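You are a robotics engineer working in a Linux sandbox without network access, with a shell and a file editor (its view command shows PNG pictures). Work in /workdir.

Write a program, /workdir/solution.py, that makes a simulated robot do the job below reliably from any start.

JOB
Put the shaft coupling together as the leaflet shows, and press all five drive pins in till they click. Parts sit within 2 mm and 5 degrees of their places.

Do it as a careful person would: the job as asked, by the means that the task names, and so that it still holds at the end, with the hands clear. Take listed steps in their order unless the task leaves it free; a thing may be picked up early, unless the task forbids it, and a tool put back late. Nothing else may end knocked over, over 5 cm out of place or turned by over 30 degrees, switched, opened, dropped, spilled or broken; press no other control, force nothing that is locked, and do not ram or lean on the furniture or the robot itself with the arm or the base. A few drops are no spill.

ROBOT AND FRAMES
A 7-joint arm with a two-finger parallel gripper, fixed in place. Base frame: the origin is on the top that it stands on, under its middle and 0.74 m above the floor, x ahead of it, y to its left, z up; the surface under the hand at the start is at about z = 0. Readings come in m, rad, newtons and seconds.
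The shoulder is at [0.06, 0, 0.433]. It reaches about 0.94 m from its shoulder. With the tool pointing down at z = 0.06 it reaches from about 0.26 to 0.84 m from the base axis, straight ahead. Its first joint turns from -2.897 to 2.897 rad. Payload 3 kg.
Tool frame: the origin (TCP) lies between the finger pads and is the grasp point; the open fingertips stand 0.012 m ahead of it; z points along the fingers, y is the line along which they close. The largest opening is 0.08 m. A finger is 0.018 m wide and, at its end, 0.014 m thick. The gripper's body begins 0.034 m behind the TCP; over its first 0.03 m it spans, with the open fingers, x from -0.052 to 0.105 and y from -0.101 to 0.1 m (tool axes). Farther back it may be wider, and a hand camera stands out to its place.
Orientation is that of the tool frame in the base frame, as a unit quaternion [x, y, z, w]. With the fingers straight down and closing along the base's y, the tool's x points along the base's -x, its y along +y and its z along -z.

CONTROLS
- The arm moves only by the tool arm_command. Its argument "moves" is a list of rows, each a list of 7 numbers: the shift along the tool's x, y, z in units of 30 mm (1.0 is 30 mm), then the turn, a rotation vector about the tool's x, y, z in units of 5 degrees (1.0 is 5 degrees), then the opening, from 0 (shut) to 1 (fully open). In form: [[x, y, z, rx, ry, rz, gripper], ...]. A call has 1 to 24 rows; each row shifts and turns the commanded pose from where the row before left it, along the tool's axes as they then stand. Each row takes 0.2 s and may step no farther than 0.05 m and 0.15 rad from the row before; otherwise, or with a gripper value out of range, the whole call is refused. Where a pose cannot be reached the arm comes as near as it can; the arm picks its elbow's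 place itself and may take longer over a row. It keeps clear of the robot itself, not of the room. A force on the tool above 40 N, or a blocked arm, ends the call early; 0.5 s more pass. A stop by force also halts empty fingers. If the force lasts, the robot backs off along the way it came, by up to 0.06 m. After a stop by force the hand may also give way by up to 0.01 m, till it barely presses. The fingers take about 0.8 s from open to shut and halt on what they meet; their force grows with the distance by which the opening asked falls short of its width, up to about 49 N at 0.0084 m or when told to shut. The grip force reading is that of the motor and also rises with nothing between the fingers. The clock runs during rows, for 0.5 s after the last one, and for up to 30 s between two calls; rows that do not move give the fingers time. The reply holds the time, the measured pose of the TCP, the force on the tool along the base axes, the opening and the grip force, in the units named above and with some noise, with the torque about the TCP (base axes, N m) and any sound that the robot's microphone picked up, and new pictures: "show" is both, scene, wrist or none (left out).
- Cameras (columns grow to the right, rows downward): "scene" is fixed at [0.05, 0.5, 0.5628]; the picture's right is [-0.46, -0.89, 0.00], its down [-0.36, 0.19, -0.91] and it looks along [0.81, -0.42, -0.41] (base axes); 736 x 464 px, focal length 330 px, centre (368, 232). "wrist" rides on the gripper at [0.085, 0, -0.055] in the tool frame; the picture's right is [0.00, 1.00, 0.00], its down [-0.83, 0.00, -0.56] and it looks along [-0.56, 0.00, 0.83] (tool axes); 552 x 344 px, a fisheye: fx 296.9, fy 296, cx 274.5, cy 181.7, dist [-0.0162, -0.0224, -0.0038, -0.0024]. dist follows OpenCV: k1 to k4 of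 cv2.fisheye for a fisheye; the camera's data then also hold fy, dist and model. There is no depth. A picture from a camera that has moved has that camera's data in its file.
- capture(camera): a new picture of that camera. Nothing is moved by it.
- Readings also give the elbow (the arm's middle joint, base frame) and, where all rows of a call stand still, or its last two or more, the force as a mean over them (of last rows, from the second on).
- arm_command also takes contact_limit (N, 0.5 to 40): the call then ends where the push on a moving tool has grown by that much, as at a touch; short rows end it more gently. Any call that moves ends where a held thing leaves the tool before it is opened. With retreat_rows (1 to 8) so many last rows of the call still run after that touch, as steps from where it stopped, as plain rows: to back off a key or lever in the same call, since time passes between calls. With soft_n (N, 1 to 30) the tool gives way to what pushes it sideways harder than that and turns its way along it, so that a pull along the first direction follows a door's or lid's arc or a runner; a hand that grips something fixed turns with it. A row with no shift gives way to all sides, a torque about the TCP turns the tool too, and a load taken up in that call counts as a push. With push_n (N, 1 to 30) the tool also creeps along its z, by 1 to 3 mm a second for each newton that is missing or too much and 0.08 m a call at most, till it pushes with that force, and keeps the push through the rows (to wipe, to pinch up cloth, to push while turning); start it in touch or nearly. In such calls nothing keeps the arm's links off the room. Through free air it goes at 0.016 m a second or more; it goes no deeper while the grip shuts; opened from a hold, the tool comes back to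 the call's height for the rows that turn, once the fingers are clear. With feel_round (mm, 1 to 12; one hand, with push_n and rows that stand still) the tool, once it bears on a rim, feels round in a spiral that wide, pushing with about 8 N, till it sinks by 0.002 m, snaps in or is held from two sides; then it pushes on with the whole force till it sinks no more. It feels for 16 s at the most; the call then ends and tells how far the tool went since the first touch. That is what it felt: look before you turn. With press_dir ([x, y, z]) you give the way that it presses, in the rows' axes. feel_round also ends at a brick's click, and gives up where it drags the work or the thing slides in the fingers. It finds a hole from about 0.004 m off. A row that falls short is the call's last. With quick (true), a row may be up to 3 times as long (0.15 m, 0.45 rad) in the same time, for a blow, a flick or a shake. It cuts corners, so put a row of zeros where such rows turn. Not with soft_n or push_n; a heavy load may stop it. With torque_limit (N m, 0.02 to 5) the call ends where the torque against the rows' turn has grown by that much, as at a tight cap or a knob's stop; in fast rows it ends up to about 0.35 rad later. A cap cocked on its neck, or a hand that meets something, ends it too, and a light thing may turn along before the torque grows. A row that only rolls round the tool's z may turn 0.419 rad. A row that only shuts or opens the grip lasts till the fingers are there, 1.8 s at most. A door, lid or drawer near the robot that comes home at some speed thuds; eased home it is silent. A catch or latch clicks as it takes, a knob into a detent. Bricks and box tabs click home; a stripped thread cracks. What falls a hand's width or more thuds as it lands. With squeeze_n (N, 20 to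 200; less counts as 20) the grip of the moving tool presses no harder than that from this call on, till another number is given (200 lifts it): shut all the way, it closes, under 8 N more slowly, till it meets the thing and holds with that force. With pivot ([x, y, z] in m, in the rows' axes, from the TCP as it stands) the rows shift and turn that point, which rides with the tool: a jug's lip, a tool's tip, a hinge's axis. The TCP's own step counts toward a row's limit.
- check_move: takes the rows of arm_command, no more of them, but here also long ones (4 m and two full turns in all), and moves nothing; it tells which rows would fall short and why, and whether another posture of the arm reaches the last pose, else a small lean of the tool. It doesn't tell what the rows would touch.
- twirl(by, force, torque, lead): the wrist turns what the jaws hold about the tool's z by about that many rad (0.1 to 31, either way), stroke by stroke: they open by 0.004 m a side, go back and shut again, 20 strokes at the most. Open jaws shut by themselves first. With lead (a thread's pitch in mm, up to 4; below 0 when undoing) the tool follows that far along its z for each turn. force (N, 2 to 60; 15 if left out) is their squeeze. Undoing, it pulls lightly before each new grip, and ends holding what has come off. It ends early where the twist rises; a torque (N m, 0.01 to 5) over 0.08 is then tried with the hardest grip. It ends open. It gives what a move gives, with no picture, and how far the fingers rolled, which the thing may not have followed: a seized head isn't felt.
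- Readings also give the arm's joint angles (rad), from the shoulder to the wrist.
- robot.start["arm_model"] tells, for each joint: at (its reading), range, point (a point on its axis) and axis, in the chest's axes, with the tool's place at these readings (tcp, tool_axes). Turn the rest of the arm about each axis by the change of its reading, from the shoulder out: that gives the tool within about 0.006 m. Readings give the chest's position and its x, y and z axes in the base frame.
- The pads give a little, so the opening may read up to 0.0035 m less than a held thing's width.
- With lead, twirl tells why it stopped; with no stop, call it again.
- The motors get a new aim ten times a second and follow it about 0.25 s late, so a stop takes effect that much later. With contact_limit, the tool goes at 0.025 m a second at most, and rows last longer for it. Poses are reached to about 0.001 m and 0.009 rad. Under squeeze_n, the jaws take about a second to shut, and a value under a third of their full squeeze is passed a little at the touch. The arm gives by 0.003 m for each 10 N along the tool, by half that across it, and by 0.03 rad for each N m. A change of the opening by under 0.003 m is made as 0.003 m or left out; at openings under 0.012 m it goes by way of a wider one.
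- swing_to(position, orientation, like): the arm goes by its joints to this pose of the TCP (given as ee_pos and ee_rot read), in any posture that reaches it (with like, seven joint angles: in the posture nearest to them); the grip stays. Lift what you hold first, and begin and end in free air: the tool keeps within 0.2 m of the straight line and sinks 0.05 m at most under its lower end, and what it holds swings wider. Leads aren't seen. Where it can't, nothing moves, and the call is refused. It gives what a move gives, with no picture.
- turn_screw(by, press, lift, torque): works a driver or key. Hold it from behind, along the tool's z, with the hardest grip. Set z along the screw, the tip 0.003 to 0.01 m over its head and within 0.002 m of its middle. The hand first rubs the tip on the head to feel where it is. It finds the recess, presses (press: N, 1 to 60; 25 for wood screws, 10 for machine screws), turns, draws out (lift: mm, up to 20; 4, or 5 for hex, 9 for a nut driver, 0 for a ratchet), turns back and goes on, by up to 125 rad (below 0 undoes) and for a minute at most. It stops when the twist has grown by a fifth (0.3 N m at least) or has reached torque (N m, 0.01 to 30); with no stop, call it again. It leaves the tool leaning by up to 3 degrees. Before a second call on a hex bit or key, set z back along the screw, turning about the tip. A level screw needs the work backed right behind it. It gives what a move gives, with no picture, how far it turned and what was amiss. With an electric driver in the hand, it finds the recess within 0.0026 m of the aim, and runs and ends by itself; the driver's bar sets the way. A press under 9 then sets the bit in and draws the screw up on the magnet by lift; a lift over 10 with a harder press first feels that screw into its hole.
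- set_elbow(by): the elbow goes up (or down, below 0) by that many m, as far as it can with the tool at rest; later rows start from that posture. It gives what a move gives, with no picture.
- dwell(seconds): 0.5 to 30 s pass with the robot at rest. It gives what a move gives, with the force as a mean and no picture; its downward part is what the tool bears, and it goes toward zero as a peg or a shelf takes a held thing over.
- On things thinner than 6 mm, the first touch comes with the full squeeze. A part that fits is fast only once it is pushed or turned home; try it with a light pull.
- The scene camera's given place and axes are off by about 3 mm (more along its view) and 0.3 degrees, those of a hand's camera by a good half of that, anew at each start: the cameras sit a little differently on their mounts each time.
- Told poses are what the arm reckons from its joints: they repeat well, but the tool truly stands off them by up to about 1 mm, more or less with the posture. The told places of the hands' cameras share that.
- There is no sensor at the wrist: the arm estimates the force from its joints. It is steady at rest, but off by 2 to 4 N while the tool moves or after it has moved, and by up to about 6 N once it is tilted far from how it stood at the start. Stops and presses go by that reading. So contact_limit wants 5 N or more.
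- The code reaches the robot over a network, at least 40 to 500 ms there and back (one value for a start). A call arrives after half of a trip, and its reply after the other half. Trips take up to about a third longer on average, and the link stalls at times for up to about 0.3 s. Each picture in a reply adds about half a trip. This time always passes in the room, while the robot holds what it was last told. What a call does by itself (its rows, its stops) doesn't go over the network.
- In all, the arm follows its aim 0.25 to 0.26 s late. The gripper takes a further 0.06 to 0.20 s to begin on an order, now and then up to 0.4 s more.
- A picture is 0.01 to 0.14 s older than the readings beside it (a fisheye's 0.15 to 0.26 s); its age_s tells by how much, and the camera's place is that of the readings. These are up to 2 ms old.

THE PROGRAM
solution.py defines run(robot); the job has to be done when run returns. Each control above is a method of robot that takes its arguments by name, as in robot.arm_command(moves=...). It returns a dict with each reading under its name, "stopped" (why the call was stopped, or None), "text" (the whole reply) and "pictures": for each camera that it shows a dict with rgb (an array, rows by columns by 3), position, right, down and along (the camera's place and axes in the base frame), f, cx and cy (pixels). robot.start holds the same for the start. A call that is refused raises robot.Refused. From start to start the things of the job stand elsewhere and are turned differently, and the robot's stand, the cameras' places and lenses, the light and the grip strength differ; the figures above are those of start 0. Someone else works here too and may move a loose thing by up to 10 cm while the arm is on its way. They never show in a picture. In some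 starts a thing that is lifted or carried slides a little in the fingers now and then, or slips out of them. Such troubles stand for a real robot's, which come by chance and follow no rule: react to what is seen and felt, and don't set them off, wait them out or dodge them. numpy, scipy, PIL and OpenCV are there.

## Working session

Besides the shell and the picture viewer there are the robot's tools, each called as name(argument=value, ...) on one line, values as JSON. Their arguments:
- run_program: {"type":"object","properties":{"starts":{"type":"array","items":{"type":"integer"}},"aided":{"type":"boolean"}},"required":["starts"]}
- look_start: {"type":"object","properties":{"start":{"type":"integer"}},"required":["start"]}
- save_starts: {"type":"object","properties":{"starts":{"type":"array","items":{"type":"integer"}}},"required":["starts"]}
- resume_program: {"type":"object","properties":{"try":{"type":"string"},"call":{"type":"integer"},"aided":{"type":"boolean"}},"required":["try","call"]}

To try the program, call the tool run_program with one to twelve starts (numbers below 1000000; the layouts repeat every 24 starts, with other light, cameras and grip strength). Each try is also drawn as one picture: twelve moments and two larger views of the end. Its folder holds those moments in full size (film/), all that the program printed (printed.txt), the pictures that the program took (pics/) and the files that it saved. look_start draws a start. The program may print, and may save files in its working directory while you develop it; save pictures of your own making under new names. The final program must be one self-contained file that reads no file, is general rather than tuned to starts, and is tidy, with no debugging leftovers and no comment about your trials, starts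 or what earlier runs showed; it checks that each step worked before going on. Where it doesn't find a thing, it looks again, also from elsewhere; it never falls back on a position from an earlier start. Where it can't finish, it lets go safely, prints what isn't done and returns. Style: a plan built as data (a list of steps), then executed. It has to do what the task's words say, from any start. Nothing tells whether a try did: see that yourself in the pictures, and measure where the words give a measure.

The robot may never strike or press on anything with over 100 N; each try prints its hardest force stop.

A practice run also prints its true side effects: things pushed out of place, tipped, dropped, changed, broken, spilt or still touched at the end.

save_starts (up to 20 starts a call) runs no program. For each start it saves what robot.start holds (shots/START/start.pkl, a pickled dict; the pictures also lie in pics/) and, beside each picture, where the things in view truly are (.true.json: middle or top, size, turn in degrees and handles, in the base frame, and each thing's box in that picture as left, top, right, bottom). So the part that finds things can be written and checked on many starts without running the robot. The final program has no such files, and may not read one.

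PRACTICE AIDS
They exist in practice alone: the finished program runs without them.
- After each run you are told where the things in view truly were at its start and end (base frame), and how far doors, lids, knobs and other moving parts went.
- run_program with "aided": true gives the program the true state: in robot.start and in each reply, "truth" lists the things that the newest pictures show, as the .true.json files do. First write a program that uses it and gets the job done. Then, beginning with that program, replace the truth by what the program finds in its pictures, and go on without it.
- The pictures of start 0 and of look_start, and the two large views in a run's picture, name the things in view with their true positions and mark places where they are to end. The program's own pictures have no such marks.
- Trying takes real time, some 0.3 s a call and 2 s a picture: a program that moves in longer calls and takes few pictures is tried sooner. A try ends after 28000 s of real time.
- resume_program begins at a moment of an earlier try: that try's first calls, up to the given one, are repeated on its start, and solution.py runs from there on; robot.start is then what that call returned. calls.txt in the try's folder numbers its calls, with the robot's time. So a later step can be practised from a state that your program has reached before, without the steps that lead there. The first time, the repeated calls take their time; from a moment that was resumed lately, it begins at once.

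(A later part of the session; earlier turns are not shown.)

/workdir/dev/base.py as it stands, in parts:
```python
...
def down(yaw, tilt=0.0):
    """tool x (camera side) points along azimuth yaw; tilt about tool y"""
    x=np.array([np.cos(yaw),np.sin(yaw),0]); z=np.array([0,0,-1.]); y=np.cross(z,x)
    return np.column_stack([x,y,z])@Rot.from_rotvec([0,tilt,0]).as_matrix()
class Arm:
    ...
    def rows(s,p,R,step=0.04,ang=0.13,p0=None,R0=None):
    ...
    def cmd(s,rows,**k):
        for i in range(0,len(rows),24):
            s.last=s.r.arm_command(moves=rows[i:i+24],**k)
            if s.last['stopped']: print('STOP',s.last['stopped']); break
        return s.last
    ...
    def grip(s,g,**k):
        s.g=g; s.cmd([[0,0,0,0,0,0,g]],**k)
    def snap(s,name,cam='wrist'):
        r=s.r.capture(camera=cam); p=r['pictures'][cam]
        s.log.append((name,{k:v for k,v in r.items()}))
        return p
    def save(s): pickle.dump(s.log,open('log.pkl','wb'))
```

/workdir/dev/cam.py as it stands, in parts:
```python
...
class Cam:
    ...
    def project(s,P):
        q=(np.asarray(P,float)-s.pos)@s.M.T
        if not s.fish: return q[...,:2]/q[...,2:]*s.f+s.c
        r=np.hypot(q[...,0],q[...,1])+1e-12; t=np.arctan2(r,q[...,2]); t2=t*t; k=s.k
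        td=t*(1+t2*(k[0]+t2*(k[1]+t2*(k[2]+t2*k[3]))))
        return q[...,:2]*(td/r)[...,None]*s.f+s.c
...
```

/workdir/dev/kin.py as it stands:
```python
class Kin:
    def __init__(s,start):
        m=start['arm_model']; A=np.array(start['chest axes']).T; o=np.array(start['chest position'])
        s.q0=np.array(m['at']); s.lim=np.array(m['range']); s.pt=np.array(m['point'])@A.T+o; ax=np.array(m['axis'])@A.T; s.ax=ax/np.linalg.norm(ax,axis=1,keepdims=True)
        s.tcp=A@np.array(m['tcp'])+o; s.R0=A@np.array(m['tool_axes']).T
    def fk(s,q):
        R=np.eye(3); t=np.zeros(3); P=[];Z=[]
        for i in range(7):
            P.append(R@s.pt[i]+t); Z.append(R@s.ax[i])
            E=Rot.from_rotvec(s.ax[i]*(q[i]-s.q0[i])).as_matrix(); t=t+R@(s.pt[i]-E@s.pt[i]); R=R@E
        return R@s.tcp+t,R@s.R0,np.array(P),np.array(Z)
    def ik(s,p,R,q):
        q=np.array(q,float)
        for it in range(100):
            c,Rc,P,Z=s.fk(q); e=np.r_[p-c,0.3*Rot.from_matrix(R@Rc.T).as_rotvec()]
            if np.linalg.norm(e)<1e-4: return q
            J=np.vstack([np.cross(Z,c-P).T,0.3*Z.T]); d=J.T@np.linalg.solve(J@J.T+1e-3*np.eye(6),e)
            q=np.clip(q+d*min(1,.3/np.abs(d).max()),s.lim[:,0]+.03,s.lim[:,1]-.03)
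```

```bash
cd /workdir/runs/004_start2; head -32 printed.txt | cut -c1-260; python -c "
from PIL import Image
import glob
fs=sorted(glob.glob('pics/*scene.png'))
W=Image.new('RGB',(1600,800))
for i,f in enumerate(fs): W.paste(Image.open(f).crop((80,0,280,200)).resize((400,400),Image.LANCZOS),(i*400,0))
for i,f in enumerate(sorted(glob.glob('film/*'))[1:5]): W.paste(Image.open(f).resize((400,300)),(i*400,400))
W.save('/workdir/pics/a.png')"
```

```text
fk [0.3855 0.3327 0.326 ] [0.3854 0.3325 0.3259]
STOP stopped in row 6: the force on the tool passed its limit at 40 N (the readings are from after the stop); the commanded pose is now the measured one
0 z 0.0127 box 0.012 F [0.8, -2.2, 0.8] T [0.29, -0.02, -0.14] [0.923, 0.81, 0.035, 2.215, -0.232, 0.119, 0.276]
STOP stopped in row 6: the force on the tool changed by as much as was asked; the commanded pose now lies on the row's line, as far along as the tool got
30 z 0.0152 box 0.0149 F [0.3, -0.8, 5.4] T [0.15, -0.12, -0.21] [0.824, 0.927, 0.159, 1.822, -0.127, 0.929, 0.15]
STOP stopped in row 6: the force on the tool changed by as much as was asked; the commanded pose now lies on the row's line, as far along as the tool got
40 z 0.0154 box 0.015 F [1.4, 0.1, 2.8] T [-0.16, -0.11, -0.17] [0.82, 1.021, 0.175, 1.646, -0.117, 1.185, 0.141]
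STOP stopped in row 7: the force on the tool changed by as much as was asked; the commanded pose now lies on the row's line, as far along as the tool got
50 z 0.0148 box 0.018 F [2.5, -0.8, 2.8] T [0.03, 0.07, -0.24] [0.829, 1.147, 0.18, 1.428, -0.11, 1.454, 0.134]
STOP stopped in row 8: the force on the tool changed by as much as was asked; the commanded pose now lies on the row's line, as far along as the tool got
60 z 0.0226 box 0.028 F [1.2, -1.1, 6.0] T [0.23, -0.29, -0.44] [0.843, 1.283, 0.183, 1.183, -0.093, 1.733, 0.134]
STOP stopped in row 7: the force on the tool changed by as much as was asked; the commanded pose now lies on the row's line, as far along as the tool got
70 z 0.0336 box 0.0372 F [3.2, 0.6, 5.7] T [0.05, -0.14, -0.52] [0.873, 1.477, 0.18, 0.836, -0.082, 2.056, 0.127]
STOP stopped in row 7: the force on the tool changed by as much as was asked; the commanded pose now lies on the row's line, as far along as the tool got
-15 z 0.0143 box 0.0139 F [-0.2, -1.9, -0.2] T [0.02, -0.1, -0.05] [1.372, 0.859, -0.346, 2.255, -0.419, -0.045, 1.607]
STOP stopped in row 6: the force on the tool changed by as much as was asked; the commanded pose now lies on the row's line, as far along as the tool got
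-25 z 0.015 box 0.0147 F [0.9, 0.1, 1.3] T [-0.11, 0.22, 0.09] [1.702, 0.976, -0.576, 2.279, -0.319, -0.11, 1.721]
STOP stopped in row 12: the force on the tool changed by as much as was asked; the commanded pose now lies on the row's line, as far along as the tool got
-35 z 0.0152 box 0.0324 F [0.6, -3.1, 2.8] T [0.18, 0.28, 0.27] [1.948, 1.122, -0.693, 2.292, -0.075, -0.124, 1.702]
STOP stopped in row 18: the force on the tool changed by as much as was asked; the commanded pose now lies on the row's line, as far along as the tool got
-45 z 0.0151 box 0.0502 F [1.2, -1.7, 1.5] T [0.09, 0.07, 0.1] [2.169, 1.306, -0.773, 2.279, 0.115, -0.077, 1.742]
-55 z 0.0791 box 0.0665 F [0.0, -0.2, 1.1] T [-0.16, -0.02, 0.14] [2.288, 1.21, -0.946, 2.382, -0.312, -0.016, 2.073]
time: 87.2
ee_pos: [0.3303, 0.4196, 0.0791]
ee_rot: [0.016, 0.905, -0.006, 0.425]
ft_force: [0.0, -0.2, 1.1]
ft_torque: [-0.16, -0.02, 0.14]
opening: 0.0242
gripper_force: 0.0
joint angles: [2.288, 1.21, -0.946, 2.382, -0.312, -0.016, 2.073]
elbow: [-0.0951, 0.2798, 0.5001]
out of reach, approached as far as the arm can: row 10 (row 10: the arm would meet the robot's body; short by 0.003 m and 0.0 rad)
```

View /workdir/pics/a.png

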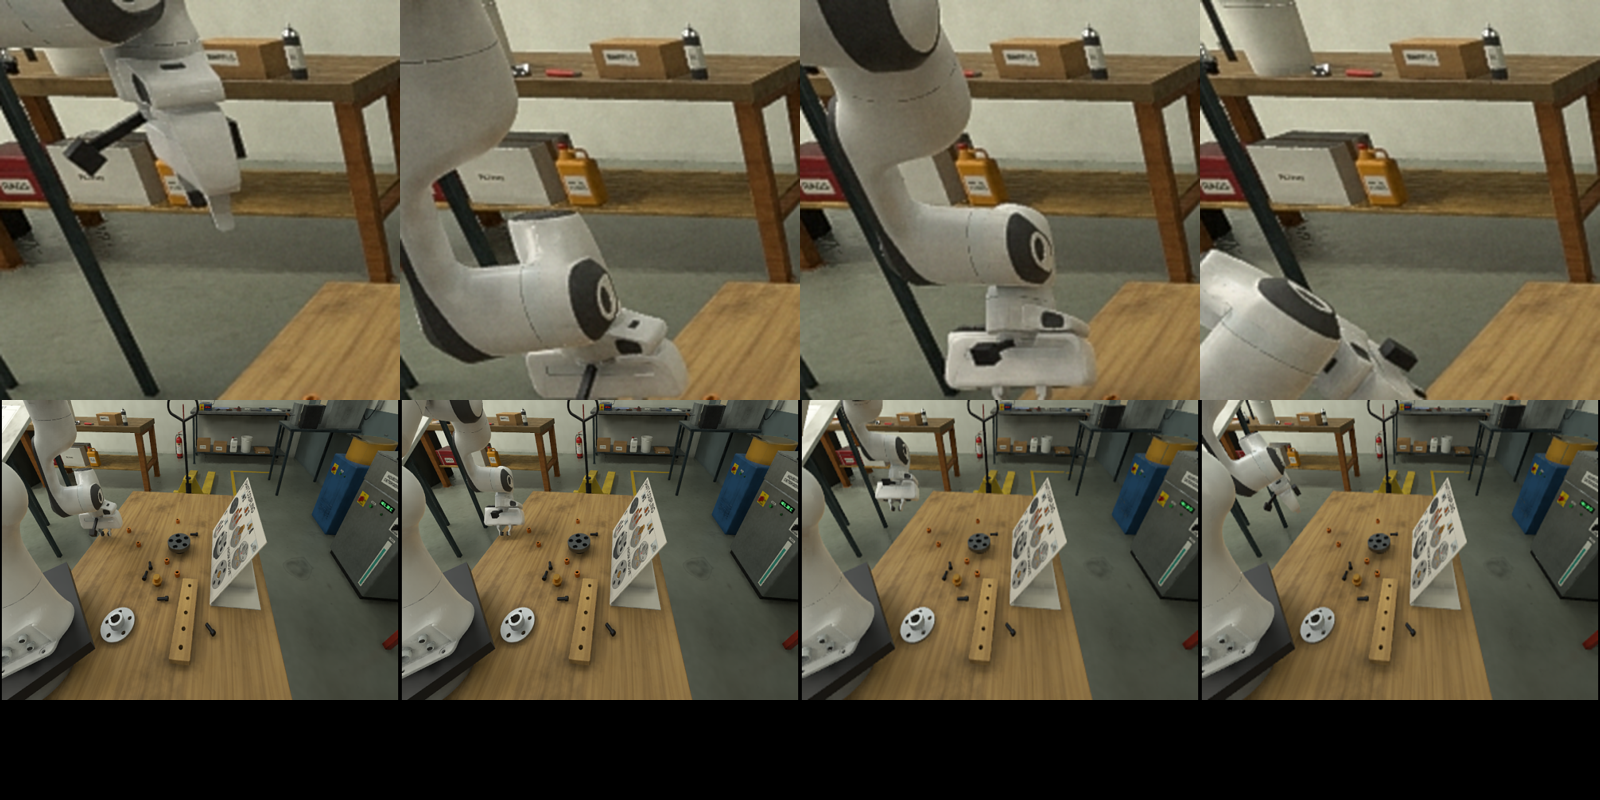

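```bash
cd /workdir
cat dev/base.py dev/kin.py > solution.py; cat >> solution.py <<'E'
def extra(r):
    return ' | '.join(l for l in r['text'].split('\n') if not l.startswith(('time','ee_rot','joint','elbow','chest','ft_torque','stops')))
def run(robot):
    a=Arm(robot); T={}
    for t in robot.start['truth']: T.setdefault(t['name'],[]).append(t)
    def mv(p,R=None,n=1,**k):
        R=a.R if R is None else R
        a.cmd(a.rows(np.array(p),R,**k))
        for i in range(n-1):
            if np.linalg.norm(a.p-p)<0.0004: break
            a.cmd(a.rows(np.array(p),R))
    st=T['steel coupling half'][0]; c=np.array(st['centre'][:2]); y=np.radians(st['yaw'])
    H=[c+0.04*np.array([np.cos(y+i*2*np.pi/5),np.sin(y+i*2*np.pi/5)]) for i in range(5)]
    R=down(np.pi)
    offs=[(0,0),(0.0015,0),(0,0.0025),(0,0),(0,0)]
    for i,b in enumerate(T['buffer bush']):
        p=b['centre'][:2]; a.g=0.5; R=down(np.pi+0.7)
        mv([*p,0.12],R); mv([*p,0.024],R,3); a.grip(0.0,squeeze_n=25); print('grip',extra(a.last))
        h=H[i]+offs[i]
        mv([*p,0.12],R); mv([*h,0.12],R); mv([*h,0.024+0.046+0.004],R,3); a.snap('over')
        if i in (0,3,4):
            a.cmd(a.rows(np.array([*h,0.059]),R,step=0.0015),contact_limit=6); print('ins',extra(a.last))
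        if a.p[2]>0.062:
            a.cmd(a.rows(np.array([*h,0.059]),R,step=0.0015),contact_limit=5); print('touch',extra(a.last))
        if a.p[2]>0.062:
            t=a.last['time']; a.cmd([[0,0,0,0,0,0,0]]*3,push_n=8,feel_round=4); print('feel',a.last['time']-t,extra(a.last))
        a.grip(0.4); mv([*a.p[:2],0.12],R); a.snap('after'); print([ (t['centre'],t['tilt']) for t in a.log[-1][1]['truth'] if t['name']=='buffer bush' and t['centre'][2]>0.02])
    p=T['centring plug'][0]['centre'][:2]; a.g=0.7; R=down(np.pi)
    mv([*p,0.14],R); mv([*p,0.037],R,3); a.grip(0.0); print('grip',extra(a.last))
    mv([*p,0.14],R); mv([*c,0.14],R); mv([*c,0.037+0.046+0.004],R,3); a.snap('over')
    a.cmd(a.rows(np.array([*c,0.060]),R,step=0.0015),contact_limit=6); print('ins',extra(a.last))
    if a.p[2]>0.07:
        t=a.last['time']; a.cmd([[0,0,0,0,0,0,0]]*3,push_n=8,feel_round=4); print('feel',a.last['time']-t,extra(a.last))
    a.grip(0.6); mv([*a.p[:2],0.16],R); a.snap('after')
    al=T['alloy coupling half'][0]; p=al['centre'][:2]; a.g=1; d=(y-np.radians(al['yaw'])+np.pi)%(2*np.pi)-np.pi
    R=down(np.pi-d/2); R2=down(np.pi+d/2)
    mv([*p,0.16],R); mv([*p,0.030],R,3); a.grip(0.0,squeeze_n=60); print('grip',extra(a.last))
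    mv([*p,0.16],R); a.last=robot.dwell(seconds=1); print('held',extra(a.last)); mv([*c,0.16],R2); mv([*c,0.030+0.068+0.004],R2,3); a.snap('over')
    a.cmd(a.rows(np.array([*c,0.075]),R2,step=0.0015),contact_limit=6); print('ins',extra(a.last))
    if a.p[2]>0.085:
        t=a.last['time']; a.cmd([[0,0,0,0,0,0,0]]*3,push_n=8,feel_round=4); print('feel',a.last['time']-t,extra(a.last))
    a.grip(1); mv([*a.p[:2],0.16],R2); mv([*c,0.16],down(np.pi)); a.snap('after')
    a.save()
E
```

```text
(no output)
```

run_program(starts=[21], aided=true)

```text
start 21: the program ran to its end; ended at 199 s after 113 calls; force stops 1, the hardest at 40 N; side effects: none; picture: runs/005_start21/film.png
truly, at the start (base frame, m): steel coupling half middle [0.595, 0.093, 0.023], turned -55.0 degrees; centring plug middle [0.442, 0.093, 0.02], turned 46.0 degrees; alloy coupling half middle [0.283, -0.078, 0.019], turned -153.0 degrees; buffer bush middle [0.584, 0.322, 0.01], turned -173.0 degrees; buffer bush middle [0.647, 0.18, 0.01], turned 64.0 degrees; buffer bush middle [0.747, 0.118, 0.01], turned 101.0 degrees; buffer bush middle [0.685, 0.289, 0.01], turned 149.0 degrees; buffer bush middle [0.593, 0.233, 0.01], turned -74.0 degrees; drive pin middle [0.709, 0.048, 0.008], turned -131.0 degrees; drive pin middle [0.555, -0.194, 0.008], turned 102.0 degrees; drive pin middle [0.556, -0.144, 0.008], turned 37.0 degrees; drive pin middle [0.466, 0.179, 0.008], turned -77.0 degrees; drive pin middle [0.351, 0.048, 0.008], turned 78.0 degrees; pin block middle [0.487, -0.146, 0.013], turned -129.0 degrees; shaft coupling leaflet middle [0.854, 0.011, 0.133], turned -137.0 degrees
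truly, at the end (base frame, m): steel coupling half middle [0.588, 0.096, 0.023], turned -55.0 degrees; centring plug middle [0.588, 0.097, 0.048], turned 46.0 degrees; alloy coupling half middle [0.505, 0.029, 0.042], turned -62.0 degrees; buffer bush middle [0.611, 0.064, 0.04], turned -175.0 degrees; buffer bush middle [0.626, 0.108, 0.04], turned 62.0 degrees; buffer bush middle [0.589, 0.136, 0.04], turned 101.0 degrees; buffer bush middle [0.55, 0.11, 0.04], turned 148.0 degrees; buffer bush middle [0.564, 0.065, 0.04], turned -78.0 degrees; drive pin middle [0.709, 0.048, 0.008], turned -131.0 degrees; drive pin middle [0.555, -0.194, 0.008], turned 102.0 degrees; drive pin middle [0.556, -0.144, 0.008], turned 37.0 degrees; drive pin middle [0.466, 0.179, 0.008], turned -77.0 degrees; drive pin middle [0.351, 0.048, 0.008], turned 78.0 degrees; pin block middle [0.487, -0.146, 0.013], turned -129.0 degrees; shaft coupling leaflet middle [0.862, 0.005, 0.133], turned -137.0 degrees
 0.1] | mean force: [-0.38, 0.46, -0.1] | opening: 0.0213 | gripper_force: 21.4
ins ee_pos: [0.5574, 0.106, 0.0586] | ft_force: [-0.2, 0.0, 0.6] | opening: 0.0213 | gripper_force: 20.8
[([0.618, 0.06, 0.04], 0), ([0.633, 0.105, 0.04], 0), ([0.596, 0.133, 0.04], 0), ([0.557, 0.106, 0.04], 0)]
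grip ee_pos: [0.5932, 0.2332, 0.0234] | ft_force: [0.7, -1.2, 0.2] | mean force: [0.45, -1.26, 0.18] | opening: 0.0213 | gripper_force: 21.2
ins ee_pos: [0.5707, 0.0611, 0.0606] | ft_force: [3.0, 1.3, 1.3] | opening: 0.0213 | gripper_force: 21.0
[([0.618, 0.06, 0.04], 0), ([0.633, 0.105, 0.04], 0), ([0.596, 0.133, 0.04], 0), ([0.557, 0.106, 0.04], 0), ([0.571, 0.061, 0.04], 0)]
grip ee_pos: [0.4418, 0.0928, 0.0363] | ft_force: [-0.6, 0.0, -0.4] | mean force: [-0.36, -0.23, -0.57] | opening: 0.0277 | gripper_force: 21.8
STOP stopped in row 7: the force on the tool changed by as much as was asked; the commanded pose now lies on the row's line, as far along as the tool got
ins ee_pos: [0.595, 0.0933, 0.0804] | ft_force: [0.4, -0.4, -1.2] | opening: 0.0277 | gripper_force: 21.8 | stopped in row 7: the force on the tool changed by as much as was asked; the commanded pose now lies on the row's line, as far along as the tool got
feel 18.400000000000006 ee_pos: [0.5879, 0.0971, 0.0626] | ft_force: [-0.4, -1.4, 4.1] | mean force: [-0.19, -0.68, 5.47] | opening: 0.0277 | gripper_force: 22.0 | the tool went since the first touch: [-0.007, 0.0038, -0.0018]
grip ee_pos: [0.2831, -0.0783, 0.0297] | ft_force: [0.0, 0.2, 0.7] | mean force: [-0.24, 0.77, 1.93] | opening: 0.046 | gripper_force: 37.0
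held ee_pos: [0.2831, -0.0776, 0.1597] | ft_force: [0.2, 0.1, -3.7] | mean force: [0.1, 0.16, -3.86] | opening: 0.046 | gripper_force: 37.4
STOP stopped in row 11: the force on the tool changed by as much as was asked; the commanded pose now lies on the row's line, as far along as the tool got
ins ee_pos: [0.5627, 0.0765, 0.0972] | ft_force: [-1.3, 0.5, -2.2] | opening: 0.046 | gripper_force: 37.1 | stopped in row 11: the force on the tool changed by as much as was asked; the commanded pose now lies on the row's line, as far along as the tool got
feel 17.5 ee_pos: [0.5615, 0.0754, 0.0963] | ft_force: [0.3, -0.5, 3.7] | mean force: [-1.05, -0.17, 4.29] | opening: 0.046 | gripper_force: 37.3 | out of reach, approached as far as the arm can: row 3 (row 3: joint 5, 6 at its end (1 is at the shoulder); short by 0.0 m and 0.0 rad) | the tool went since the first touch: [-0.0011, -0.0009, -0.0008]
```

```bash
cd /workdir/runs/005_start21; cut -c1-230 printed.txt | head -20; grep -n "40 N" printed.txt | cut -c1-200; python -c "
import pickle
from PIL import Image
L=pickle.load(open('log.pkl','rb'))
W=Image.new('RGB',(552*3,344*2))
for i,k in enumerate([0,3,10,11,12,13]):
    W.paste(Image.fromarray(L[k][1]['pictures']['wrist']['rgb']),((i%3)*552,(i//3)*344))
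W.save('/workdir/pics/a.png')
for k in (10,11,12,13): print(L[k][1]['ee_pos'],L[k][1]['joint angles'],[(t['name'],t['centre']) for t in L[k][1]['truth'] if t['name'][0] in 'sac'])
"
```

```text
grip ee_pos: [0.5837, 0.3226, 0.024] | ft_force: [0.1, -0.4, 0.0] | mean force: [0.09, -0.29, -0.25] | opening: 0.0211 | gripper_force: 21.4
STOP stopped in row 7: the force on the tool changed by as much as was asked; the commanded pose now lies on the row's line, as far along as the tool got
ins ee_pos: [0.6184, 0.0601, 0.0685] | ft_force: [-1.5, -0.8, 1.1] | opening: 0.0211 | gripper_force: 22.1 | stopped in row 7: the force on the tool changed by as much as was asked; the commanded pose now lies on the row's line, a
STOP stopped in row 4: the force on the tool changed by as much as was asked; the commanded pose now lies on the row's line, as far along as the tool got
touch ee_pos: [0.6184, 0.0603, 0.0684] | ft_force: [-1.3, -0.6, 0.6] | opening: 0.0211 | gripper_force: 21.3 | stopped in row 4: the force on the tool changed by as much as was asked; the commanded pose now lies on the row's line,
STOP stopped in row 3: the force on the tool passed its limit at 40 N (the readings are from after the stop); the commanded pose is now the measured one
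feel 2.1999999999999993 ee_pos: [0.6182, 0.0604, 0.0587] | ft_force: [0.0, -0.8, 1.1] | mean force: [-1.47, 0.93, 4.03] | opening: 0.0211 | gripper_force: 21.2 | the tool went since the first touch: [-0.0003, -0.0003, -0.0095] | s
[([0.618, 0.06, 0.04], 0)]
grip ee_pos: [0.6468, 0.1803, 0.0236] | ft_force: [-0.1, -0.4, 0.1] | mean force: [-0.22, -0.4, -0.06] | opening: 0.0213 | gripper_force: 21.7
STOP stopped in row 6: the force on the tool changed by as much as was asked; the commanded pose now lies on the row's line, as far along as the tool got
touch ee_pos: [0.6347, 0.105, 0.0692] | ft_force: [-0.5, 0.4, 0.0] | opening: 0.0213 | gripper_force: 21.6 | stopped in row 6: the force on the tool changed by as much as was asked; the commanded pose now lies on the row's line, a
STOP stopped in row 3: it sank and bears again, or is held from two sides; the commanded pose is now the measured one
feel 3.299999999999997 ee_pos: [0.6329, 0.1048, 0.0587] | ft_force: [-0.1, -0.3, -0.6] | mean force: [-2.21, -0.04, 5.0] | opening: 0.0213 | gripper_force: 21.7 | the tool went since the first touch: [-0.0017, -0.0003, -0.0103] | 
[([0.618, 0.06, 0.04], 0), ([0.633, 0.105, 0.04], 0)]
grip ee_pos: [0.7473, 0.1179, 0.0242] | ft_force: [-0.8, 0.8, -0.3] | mean force: [-0.84, 1.16, 0.61] | opening: 0.0213 | gripper_force: 21.4
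STOP stopped in row 6: the force on the tool changed by as much as was asked; the commanded pose now lies on the row's line, as far along as the tool got
touch ee_pos: [0.5952, 0.1346, 0.0697] | ft_force: [-1.0, 0.4, 0.2] | opening: 0.0213 | gripper_force: 21.3 | stopped in row 6: the force on the tool changed by as much as was asked; the commanded pose now lies on the row's line, 
STOP stopped in row 3: it sank and bears again, or is held from two sides; the commanded pose is now the measured one
feel 3.799999999999997 ee_pos: [0.5956, 0.1335, 0.0587] | ft_force: [-0.6, 0.0, 1.0] | mean force: [-1.22, -1.43, 5.74] | opening: 0.0213 | gripper_force: 20.7 | the tool went since the first touch: [0.0, -0.0006, -0.0103] | stopp
[([0.618, 0.06, 0.04], 0), ([0.633, 0.105, 0.04], 0), ([0.596, 0.133, 0.04], 0)]
6:STOP stopped in row 3: the force on the tool passed its limit at 40 N (the readings are from after the stop); the commanded pose is now the measured one
7:feel 2.1999999999999993 ee_pos: [0.6182, 0.0604, 0.0587] | ft_force: [0.0, -0.8, 1.1] | mean force: [-1.47, 0.93, 4.03] | opening: 0.0211 | gripper_force: 21.2 | the tool went since the first touch:Traceback (most recent call last):
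  File "<string>", line 9, in <module>
    for k in (10,11,12,13): print(L[k][1]['ee_pos'],L[k][1]['joint angles'],[(t['name'],t['centre']) for t in L[k][1]['truth'] if t['name'][0] in 'sac'])
                                  ~~~~~~~^^^^^^^^^^
KeyError: 'ee_pos'
```

View /workdir/pics/a.png

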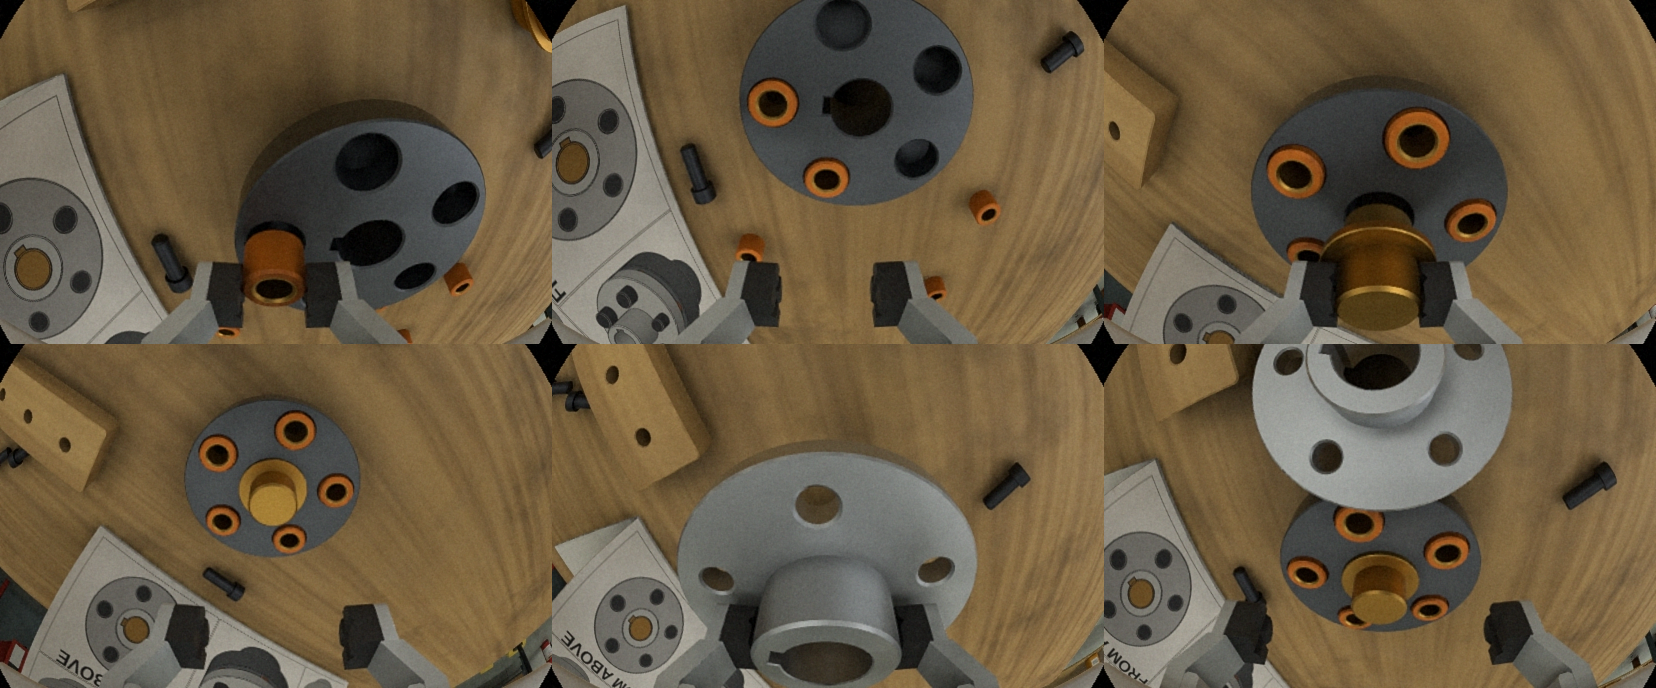

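```bash
cd /workdir
grep -n capture runs/005_start21/calls.txt | tail -4; sed -n 108,116p runs/005_start21/calls.txt
cat > dev/x.py <<'E'
def extra(r):
    return ' | '.join(l for l in r['text'].split('\n') if not l.startswith(('time','ee_rot','joint','elbow','chest','ft_torque','stops')))[:330]
class X(Arm):
    def __init__(s,robot):
        super().__init__(robot); s.K=Kin(robot.start)
    def mv(a,p,R=None,n=1,**k):
        R=a.R if R is None else R; p=np.array(p)
        a.cmd(a.rows(p,R,**k))
        for i in range(n-1):
            if np.linalg.norm(a.p-p)<0.0004: break
            a.cmd(a.rows(p,R))
    def sw(a,p,R):
        p=np.array(p); best=None
        for q5 in(0,-1.2,1.2):
          for q7 in(-2.8,-1.4,0,1.4):
            q=a.K.ik(p,R,[np.arctan2(p[1],p[0]),.6,0,2,q5,.6,q7])
            if q is not None:
                c=abs(q[2])+.3*abs(q[4])+2*max(0,.5-np.minimum(q-a.K.lim[:,0],a.K.lim[:,1]-q).min())
                if best is None or c<best[0]: best=c,q
        a.last=a.r.swing_to(position=list(p),orientation=list(Rot.from_matrix(R).as_quat()),like=list(best[1]))
        print('sw',best[1].round(2),a.last['joint angles'])
E
cat dev/base.py dev/kin.py dev/x.py > solution.py; cat >> solution.py <<'E'
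def run(robot):
    a=X(robot); mv=a.mv
    c=np.array([0.588,0.0965]); y=np.radians(-55)
    H=[c+0.04*np.array([np.cos(y+i*2*np.pi/5),np.sin(y+i*2*np.pi/5)]) for i in range(5)]
    p=[0.283,-0.078]; a.grip(1); d=np.radians(98)
    R=down(np.pi-d/2); R2=down(np.pi+d/2)
    a.sw([*p,0.14],R); mv([*p,0.030],R,3); a.grip(0.0,squeeze_n=60); print('grip',extra(a.last),a.last['joint angles'])
    mv([*p,0.14],R); a.sw([*c,0.15],R2); mv([*c,0.030+0.068+0.004],R2,3); a.snap('over')
    a.cmd(a.rows(np.array([*c,0.075]),R2,step=0.0015),contact_limit=8); print('ins',extra(a.last))
    if a.p[2]>0.095:
        t=a.last['time']; a.cmd([[0,0,0,0,0,0,0]]*3,push_n=8,feel_round=3); print('feel',a.last['time']-t,extra(a.last))
    a.grip(1); mv([*a.p[:2],0.16],R2); a.sw([*c,0.13],down(np.pi)); a.snap('after')
    print([(t['name'],t['centre'],t['yaw']) for t in a.log[-1][1]['truth'] if t['name'][0] in 'sac'])
    for p in [(0.466,0.179),(0.351,0.048),(0.487,-0.146)]:
        a.sw([*p,0.13],down(np.pi,0.5)); mv([p[0]+0.03,p[1],0.075]); a.snap('pin'); mv([*p,0.13])
    a.sw([0.487,-0.146,0.13],down(np.pi-0.7,0)); mv([0.487,-0.146,0.07]); a.snap('block');  mv([*p,0.13])
    a.save()
E
```

```text
88:88 120.7 s capture
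93:93 144.7 s capture
105:105 165.8 s capture
113:113 198.8 s capture
108 176.9 s arm_command
109 194.4 s arm_command
110 196.6 s arm_command
111 197.6 s arm_command
112 198.5 s arm_command
113 198.8 s capture
```

resume_program(try="005_start21", call=92, aided=true)

```text
start 21: the program ran to its end; ended at 193 s after 33 calls; force stops 1, the hardest at 40 N; side effects: none; picture: runs/006_start21/film.png
truly, at the start (base frame, m): steel coupling half middle [0.595, 0.093, 0.023], turned -55.0 degrees; centring plug middle [0.442, 0.093, 0.02], turned 46.0 degrees; alloy coupling half middle [0.283, -0.078, 0.019], turned -153.0 degrees; buffer bush middle [0.584, 0.322, 0.01], turned -173.0 degrees; buffer bush middle [0.647, 0.18, 0.01], turned 64.0 degrees; buffer bush middle [0.747, 0.118, 0.01], turned 101.0 degrees; buffer bush middle [0.685, 0.289, 0.01], turned 149.0 degrees; buffer bush middle [0.593, 0.233, 0.01], turned -74.0 degrees; drive pin middle [0.709, 0.048, 0.008], turned -131.0 degrees; drive pin middle [0.555, -0.194, 0.008], turned 102.0 degrees; drive pin middle [0.556, -0.144, 0.008], turned 37.0 degrees; drive pin middle [0.466, 0.179, 0.008], turned -77.0 degrees; drive pin middle [0.351, 0.048, 0.008], turned 78.0 degrees; pin block middle [0.487, -0.146, 0.013], turned -129.0 degrees; shaft coupling leaflet middle [0.854, 0.011, 0.133], turned -137.0 degrees
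truly, at the end (base frame, m): steel coupling half middle [0.588, 0.096, 0.023], turned -55.0 degrees; alloy coupling half middle [0.587, 0.096, 0.069], turned -55.0 degrees; buffer bush middle [0.564, 0.065, 0.04], turned -75.0 degrees; drive pin middle [0.709, 0.048, 0.008], turned -131.0 degrees; drive pin middle [0.555, -0.194, 0.008], turned 102.0 degrees; drive pin middle [0.556, -0.144, 0.008], turned 37.0 degrees; drive pin middle [0.466, 0.179, 0.008], turned -77.0 degrees; drive pin middle [0.351, 0.048, 0.008], turned 78.0 degrees; pin block middle [0.487, -0.146, 0.013], turned -129.0 degrees; rust guard aerosol can middle [0.439, -0.509, 0.095], turned -155.0 degrees; shaft coupling leaflet middle [0.862, 0.005, 0.133], turned -137.0 degrees
sw [-0.02  0.17  0.06  2.97  1.53 -0.01 -0.64] [-0.019, 0.162, 0.058, 2.979, 1.527, -0.007, -0.632]
grip ee_pos: [0.2834, -0.0777, 0.031] | ft_force: [-0.3, -0.2, -0.2] | mean force: [0.12, -0.25, 0.92] | opening: 0.046 | gripper_force: 36.7 [0.291, 0.695, -0.271, 2.635, 2.34, 0.244, -1.415]
sw [ 0.15  0.48  0.03  2.25 -0.03  0.41 -0.65] [0.155, 0.48, 0.023, 2.246, -0.028, 0.417, -0.649]
STOP stopped in row 19: the force on the tool changed by as much as was asked; the commanded pose now lies on the row's line, as far along as the tool got
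ins ee_pos: [0.5878, 0.0966, 0.081] | ft_force: [0.2, 0.1, -2.2] | opening: 0.046 | gripper_force: 37.2 | stopped in row 19: the force on the tool changed by as much as was asked; the commanded pose now lies on the row's line, as far along as the tool got
sw [ 0.21  0.53 -0.02  2.23  0.03  0.38  0.16] [0.211, 0.532, -0.026, 2.234, 0.04, 0.377, 0.154]
[('steel coupling half', [0.588, 0.096, 0.023], -55.0), ('centring plug', [0.587, 0.096, 0.048], 46.0), ('alloy coupling half', [0.587, 0.096, 0.069], -55.0), ('shaft coupling leaflet', [0.862, 0.005, 0.133], -137.0)]
sw [0.35 0.51 0.01 2.21 0.21 0.91 0.19] [0.356, 0.506, 0.007, 2.211, 0.215, 0.904, 0.188]
sw [0.12 0.27 0.02 2.68 0.1  0.69 0.05] [0.122, 0.269, 0.016, 2.688, 0.103, 0.682, 0.042]
sw [-0.28  0.53 -0.01  2.17 -0.16  0.93 -0.16] [-0.284, 0.525, -0.002, 2.173, -0.166, 0.93, -0.157]
sw [-0.37  0.39  0.03  2.52 -0.05  0.22  0.41] [-0.347, 0.394, 0.014, 2.524, -0.037, 0.223, 0.405]
```

```bash
cd /workdir; cat > /tmp/m.py <<'E'
import sys; sys.path.insert(0,'dev')
from cam import *
import pickle
L=pickle.load(open('runs/006_start21/log.pkl','rb'))
C=[Cam(r['pictures']['wrist']) for n,r in L]
def g(im,res,step=0.01):
    im=(255*(im/255.)**0.6).astype(np.uint8); n=int(round(step/res))
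    im[::n,::4]=(255,0,0); im[::4,::n]=(255,0,0); return im
def rectrot(cam,c,z,hx,hy,res,yaw):
    X,Y=np.meshgrid(np.arange(-hx,hx-1e-9,res),-np.arange(-hy,hy-1e-9,res)); co,si=np.cos(yaw),np.sin(yaw)
    uv=cam.project(np.stack([c[0]+co*X-si*Y,c[1]+si*X+co*Y,np.full_like(X,z)],-1)).astype(np.float32)
    return cv2.remap(cam.rgb,uv[...,0],uv[...,1],cv2.INTER_CUBIC)
a=g(rectrot(C[2],(.466,.179),.0075,.03,.02,.0001,np.radians(-77+90)),.0001,.005)
b=g(rectrot(C[3],(.351,.048),.0075,.03,.02,.0001,np.radians(78+90)),.0001,.005)
c=g(rectrot(C[4],(.487,-.146),.026,.15,.04,.00025,np.radians(-129)),.00025)
d=np.hstack([cv2.resize(C[k].rgb,(600,374)) for k in(1,5)])
cv2.imwrite('pics/a.png',np.vstack([np.hstack([a,b]),c,d])[...,::-1])
E
python /tmp/m.py; tail -3 runs/006_start21/calls.txt
```

```text
123 190.8 s arm_command
124 191.1 s capture
125 192.4 s arm_command
```

View /workdir/pics/a.png

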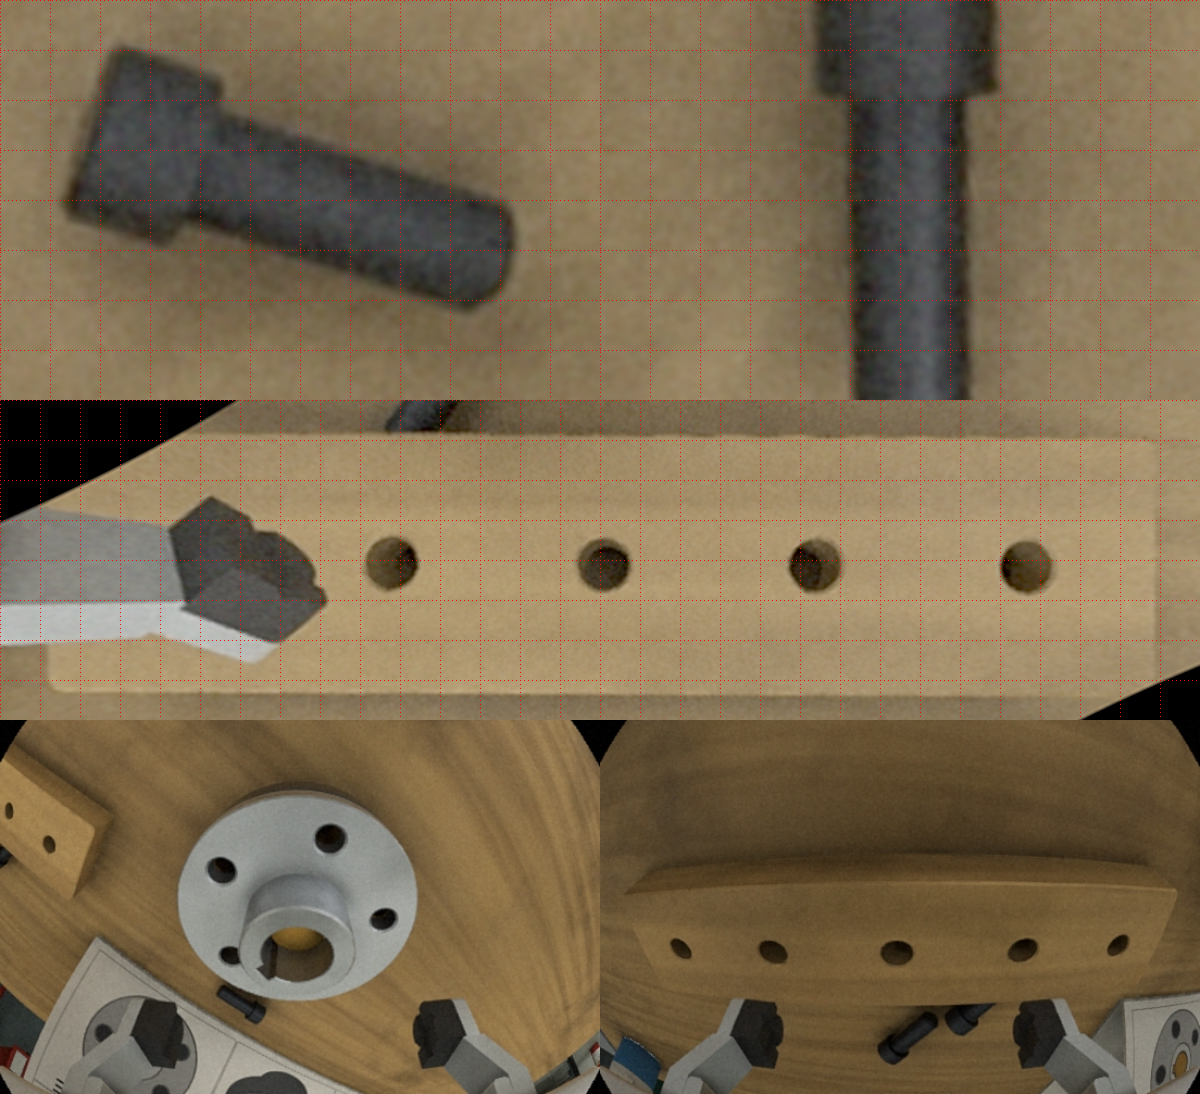

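```bash
cd /workdir
cat dev/base.py dev/kin.py dev/x.py > solution.py; cat >> solution.py <<'E'
def run(robot):
    a=X(robot); mv=a.mv; Z=np.array([0,0,1.])
    c=np.array([0.5878,0.0965]); y=np.radians(-55)
    H=[c+0.04*np.array([np.cos(y+i*2*np.pi/5),np.sin(y+i*2*np.pi/5)]) for i in range(5)]
    def pins(): 
        a.snap('p'); print([(t['centre'],t['tilt'],t['yaw']) for t in a.log[-1][1]['truth'] if t['name'][0] in 'dsa' and t['centre'][2]>0.02 and t['centre'][2]<0.1])
    az=np.radians(259); e=np.radians(5.5); u=np.array([np.cos(az)*np.cos(e),np.sin(az)*np.cos(e),np.sin(e)])
    head=np.array([0.351,0.048,0.008])+0.016*u
    R=down(az+np.pi,np.radians(45)); p=np.array([*head[:2],0.0165])
    a.grip(0.45); a.sw(p+0.1*Z,R); mv(p,R,3); a.snap('pre'); a.grip(0,squeeze_n=40); print('grip',extra(a.last))
    ht=a.R.T@(head-a.p); ut=a.R.T@u; mv(p+0.1*Z,R); a.snap('held')
    R2=down(np.radians(89),-np.radians(39.5)); print(R2@ut)
    P=lambda h,ztip: np.array([*h,ztip+0.0375])-R2@ht
    a.sw(P(H[2],0.11),R2); mv(P(H[2],0.066),R2,4); a.snap('over')
    a.cmd(a.rows(P(H[2],0.052),R2,step=0.001),contact_limit=6); print('ins',P(H[2],0.052),extra(a.last))
    if a.p[2]>P(H[2],0.059)[2]:
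        t=a.last['time']; a.cmd([[0,0,0,0,0,0,0]]*3,push_n=6,feel_round=3,press_dir=list(a.R.T@-Z)); print('feel',a.last['time']-t,extra(a.last))
    a.grip(0.45); mv(a.p-0.03*R2[:,2]); mv(a.p+0.06*Z); R=down(np.radians(89)); a.sw([*H[2],0.15],R); pins()
    a.grip(0); mv([*H[2],0.112],R,3)
    for f in (6,12,20,30):
        t=a.last['time']; a.cmd([[0,0,0,0,0,0,0]]*10,push_n=f); print('push',f,a.last['time']-t,extra(a.last))
    mv([*H[2],0.15],R); pins()
    a.save()
E
```

```text
(no output)
```

resume_program(try="006_start21", call=125, aided=true)

```text
start 21: the program ran to its end; ended at 249 s after 30 calls; force stops 1, the hardest at 40 N; side effects: none; picture: runs/007_start21/film.png
truly, at the start (base frame, m): steel coupling half middle [0.595, 0.093, 0.023], turned -55.0 degrees; centring plug middle [0.442, 0.093, 0.02], turned 46.0 degrees; alloy coupling half middle [0.283, -0.078, 0.019], turned -153.0 degrees; buffer bush middle [0.584, 0.322, 0.01], turned -173.0 degrees; buffer bush middle [0.647, 0.18, 0.01], turned 64.0 degrees; buffer bush middle [0.747, 0.118, 0.01], turned 101.0 degrees; buffer bush middle [0.685, 0.289, 0.01], turned 149.0 degrees; buffer bush middle [0.593, 0.233, 0.01], turned -74.0 degrees; drive pin middle [0.709, 0.048, 0.008], turned -131.0 degrees; drive pin middle [0.555, -0.194, 0.008], turned 102.0 degrees; drive pin middle [0.556, -0.144, 0.008], turned 37.0 degrees; drive pin middle [0.466, 0.179, 0.008], turned -77.0 degrees; drive pin middle [0.351, 0.048, 0.008], turned 78.0 degrees; pin block middle [0.487, -0.146, 0.013], turned -129.0 degrees; shaft coupling leaflet middle [0.854, 0.011, 0.133], turned -137.0 degrees
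truly, at the end (base frame, m): steel coupling half middle [0.588, 0.097, 0.023], turned -55.0 degrees; centring plug middle [0.587, 0.096, 0.048], turned 46.0 degrees; alloy coupling half middle [0.587, 0.097, 0.069], turned -56.0 degrees; drive pin middle [0.709, 0.048, 0.008], turned -131.0 degrees; drive pin middle [0.555, -0.194, 0.008], turned 102.0 degrees; drive pin middle [0.556, -0.144, 0.008], turned 37.0 degrees; drive pin middle [0.466, 0.179, 0.008], turned -77.0 degrees; drive pin middle [0.589, 0.137, 0.052], turned 89.0 degrees; shaft coupling leaflet middle [0.862, 0.005, 0.133], turned -137.0 degrees; pin block middle [0.487, -0.146, 0.013], turned -129.0 degrees
sw [-0.2   0.32  0.02  2.79  1.55  0.78  0.04] [-0.201, 0.323, 0.016, 2.789, 1.55, 0.78, 0.04]
grip ee_pos: [0.3481, 0.0319, 0.0163] | ft_force: [2.3, -2.5, -0.2] | mean force: [2.46, -2.49, -0.35] | opening: 0.0167 | gripper_force: 36.9
[0.0004 0.0003 1.    ]
sw [ 0.09  0.69  0.37  1.92 -0.95  1.18 -3.62] [0.096, 0.681, 0.361, 1.922, -0.939, 1.169, -3.616]
ins [0.5889 0.1432 0.0906] ee_pos: [0.5883, 0.1435, 0.0911] | ft_force: [-0.6, 3.1, -0.8] | opening: 0.0167 | gripper_force: 37.5
sw [ 0.62  0.53 -0.33  2.2   0.38  0.46  1.58] [0.618, 0.531, -0.332, 2.201, 0.38, 0.464, 1.573]
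[([0.588, 0.096, 0.023], 0, -55.0), ([0.587, 0.096, 0.069], 0, -56.0), ([0.588, 0.137, 0.073], 0, 89.0)]
push 6 2.8000000000000114 ee_pos: [0.5889, 0.1362, 0.1021] | ft_force: [-0.6, 1.0, 3.0] | mean force: [-0.5, 0.77, 3.5] | opening: 0.0 | gripper_force: 28.6
push 12 2.799999999999983 ee_pos: [0.5889, 0.1363, 0.0967] | ft_force: [-2.3, -0.4, 11.9] | mean force: [-2.08, -0.42, 9.44] | opening: 0.0 | gripper_force: 28.8
STOP stopped in row 7: the force on the tool passed its limit at 40 N (the readings are from after the stop); the commanded pose is now the measured one
push 20 2.0 ee_pos: [0.5883, 0.1359, 0.0854] | ft_force: [-0.3, 0.5, 2.2] | mean force: [-2.13, -0.4, 10.95] | opening: 0.0 | gripper_force: 0.0 | heard: snap | stopped in row 7: the force on the tool passed its limit at 40 N (the readings are from after the stop); the commanded pose is now the measured one
push 30 2.8000000000000114 ee_pos: [0.5898, 0.1363, 0.0853] | ft_force: [-9.8, -2.7, 31.6] | mean force: [-8.92, -1.67, 27.28] | opening: 0.0013 | gripper_force: 5.5
[([0.588, 0.097, 0.023], 0, -55.0), ([0.587, 0.097, 0.069], 0, -56.0), ([0.589, 0.137, 0.052], 1, 89.0)]
```

```bash
cd /workdir
cat > /tmp/m.py <<'E'
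import sys; sys.path.insert(0,'dev')
from cam import *
import pickle, json
out=[]
for s,box in [(20,(0,100,368,400)),(13,(300,0,668,300)),(2,(0,164,368,464)),(7,(200,150,568,450)),(12,(280,100,648,400)),(18,(330,50,698,350))]:
    st=pickle.load(open(f'shots/{s}/start.pkl','rb')); c=Cam(st['pictures']['scene']); S=1.6
    im=cv2.resize(c.rgb[box[1]:box[3],box[0]:box[2]],None,fx=S,fy=S,interpolation=cv2.INTER_CUBIC); im=(255*(im/255.)**0.7).astype(np.uint8)
    def line(P,col):
        uv=(c.project(np.array(P))-box[:2])*S; cv2.polylines(im,[uv.astype(np.int32)],True,col,1)
    x0,x1,y0,y1=-.19,.16,-.15,.22
    for z in(.1,.07): line([[x0,y0,z],[x1,y0,z],[x1,y1,z],[x0,y1,z]],(255,0,0))
    line([[-.14,.17,.1],[-.14,.17,1]],(255,0,255))
    for t in json.load(open(f'shots/{s}/pics/000_scene.true.json'))['things']:
        if 'leaf' in t['name']:
            y=np.radians(t['yaw']); u=np.array([np.cos(y),np.sin(y),0]); n=np.array([-np.sin(y),np.cos(y),0]); o=np.array([*t['centre'][:2],0])-n*.0965
            line([o-u*.21,o+u*.21,o+u*.21+n*.134+[0,0,.265],o-u*.21+n*.134+[0,0,.265]],(0,255,0))
            line([o-u*.21,o+u*.21,o+u*.21+n*.193,o-u*.21+n*.193],(0,0,255))
    out.append(im)
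cv2.imwrite('pics/a.png',np.vstack([np.hstack(out[:3]),np.hstack(out[3:])])[...,::-1])
E
python /tmp/m.py
```

```text
(no output)
```

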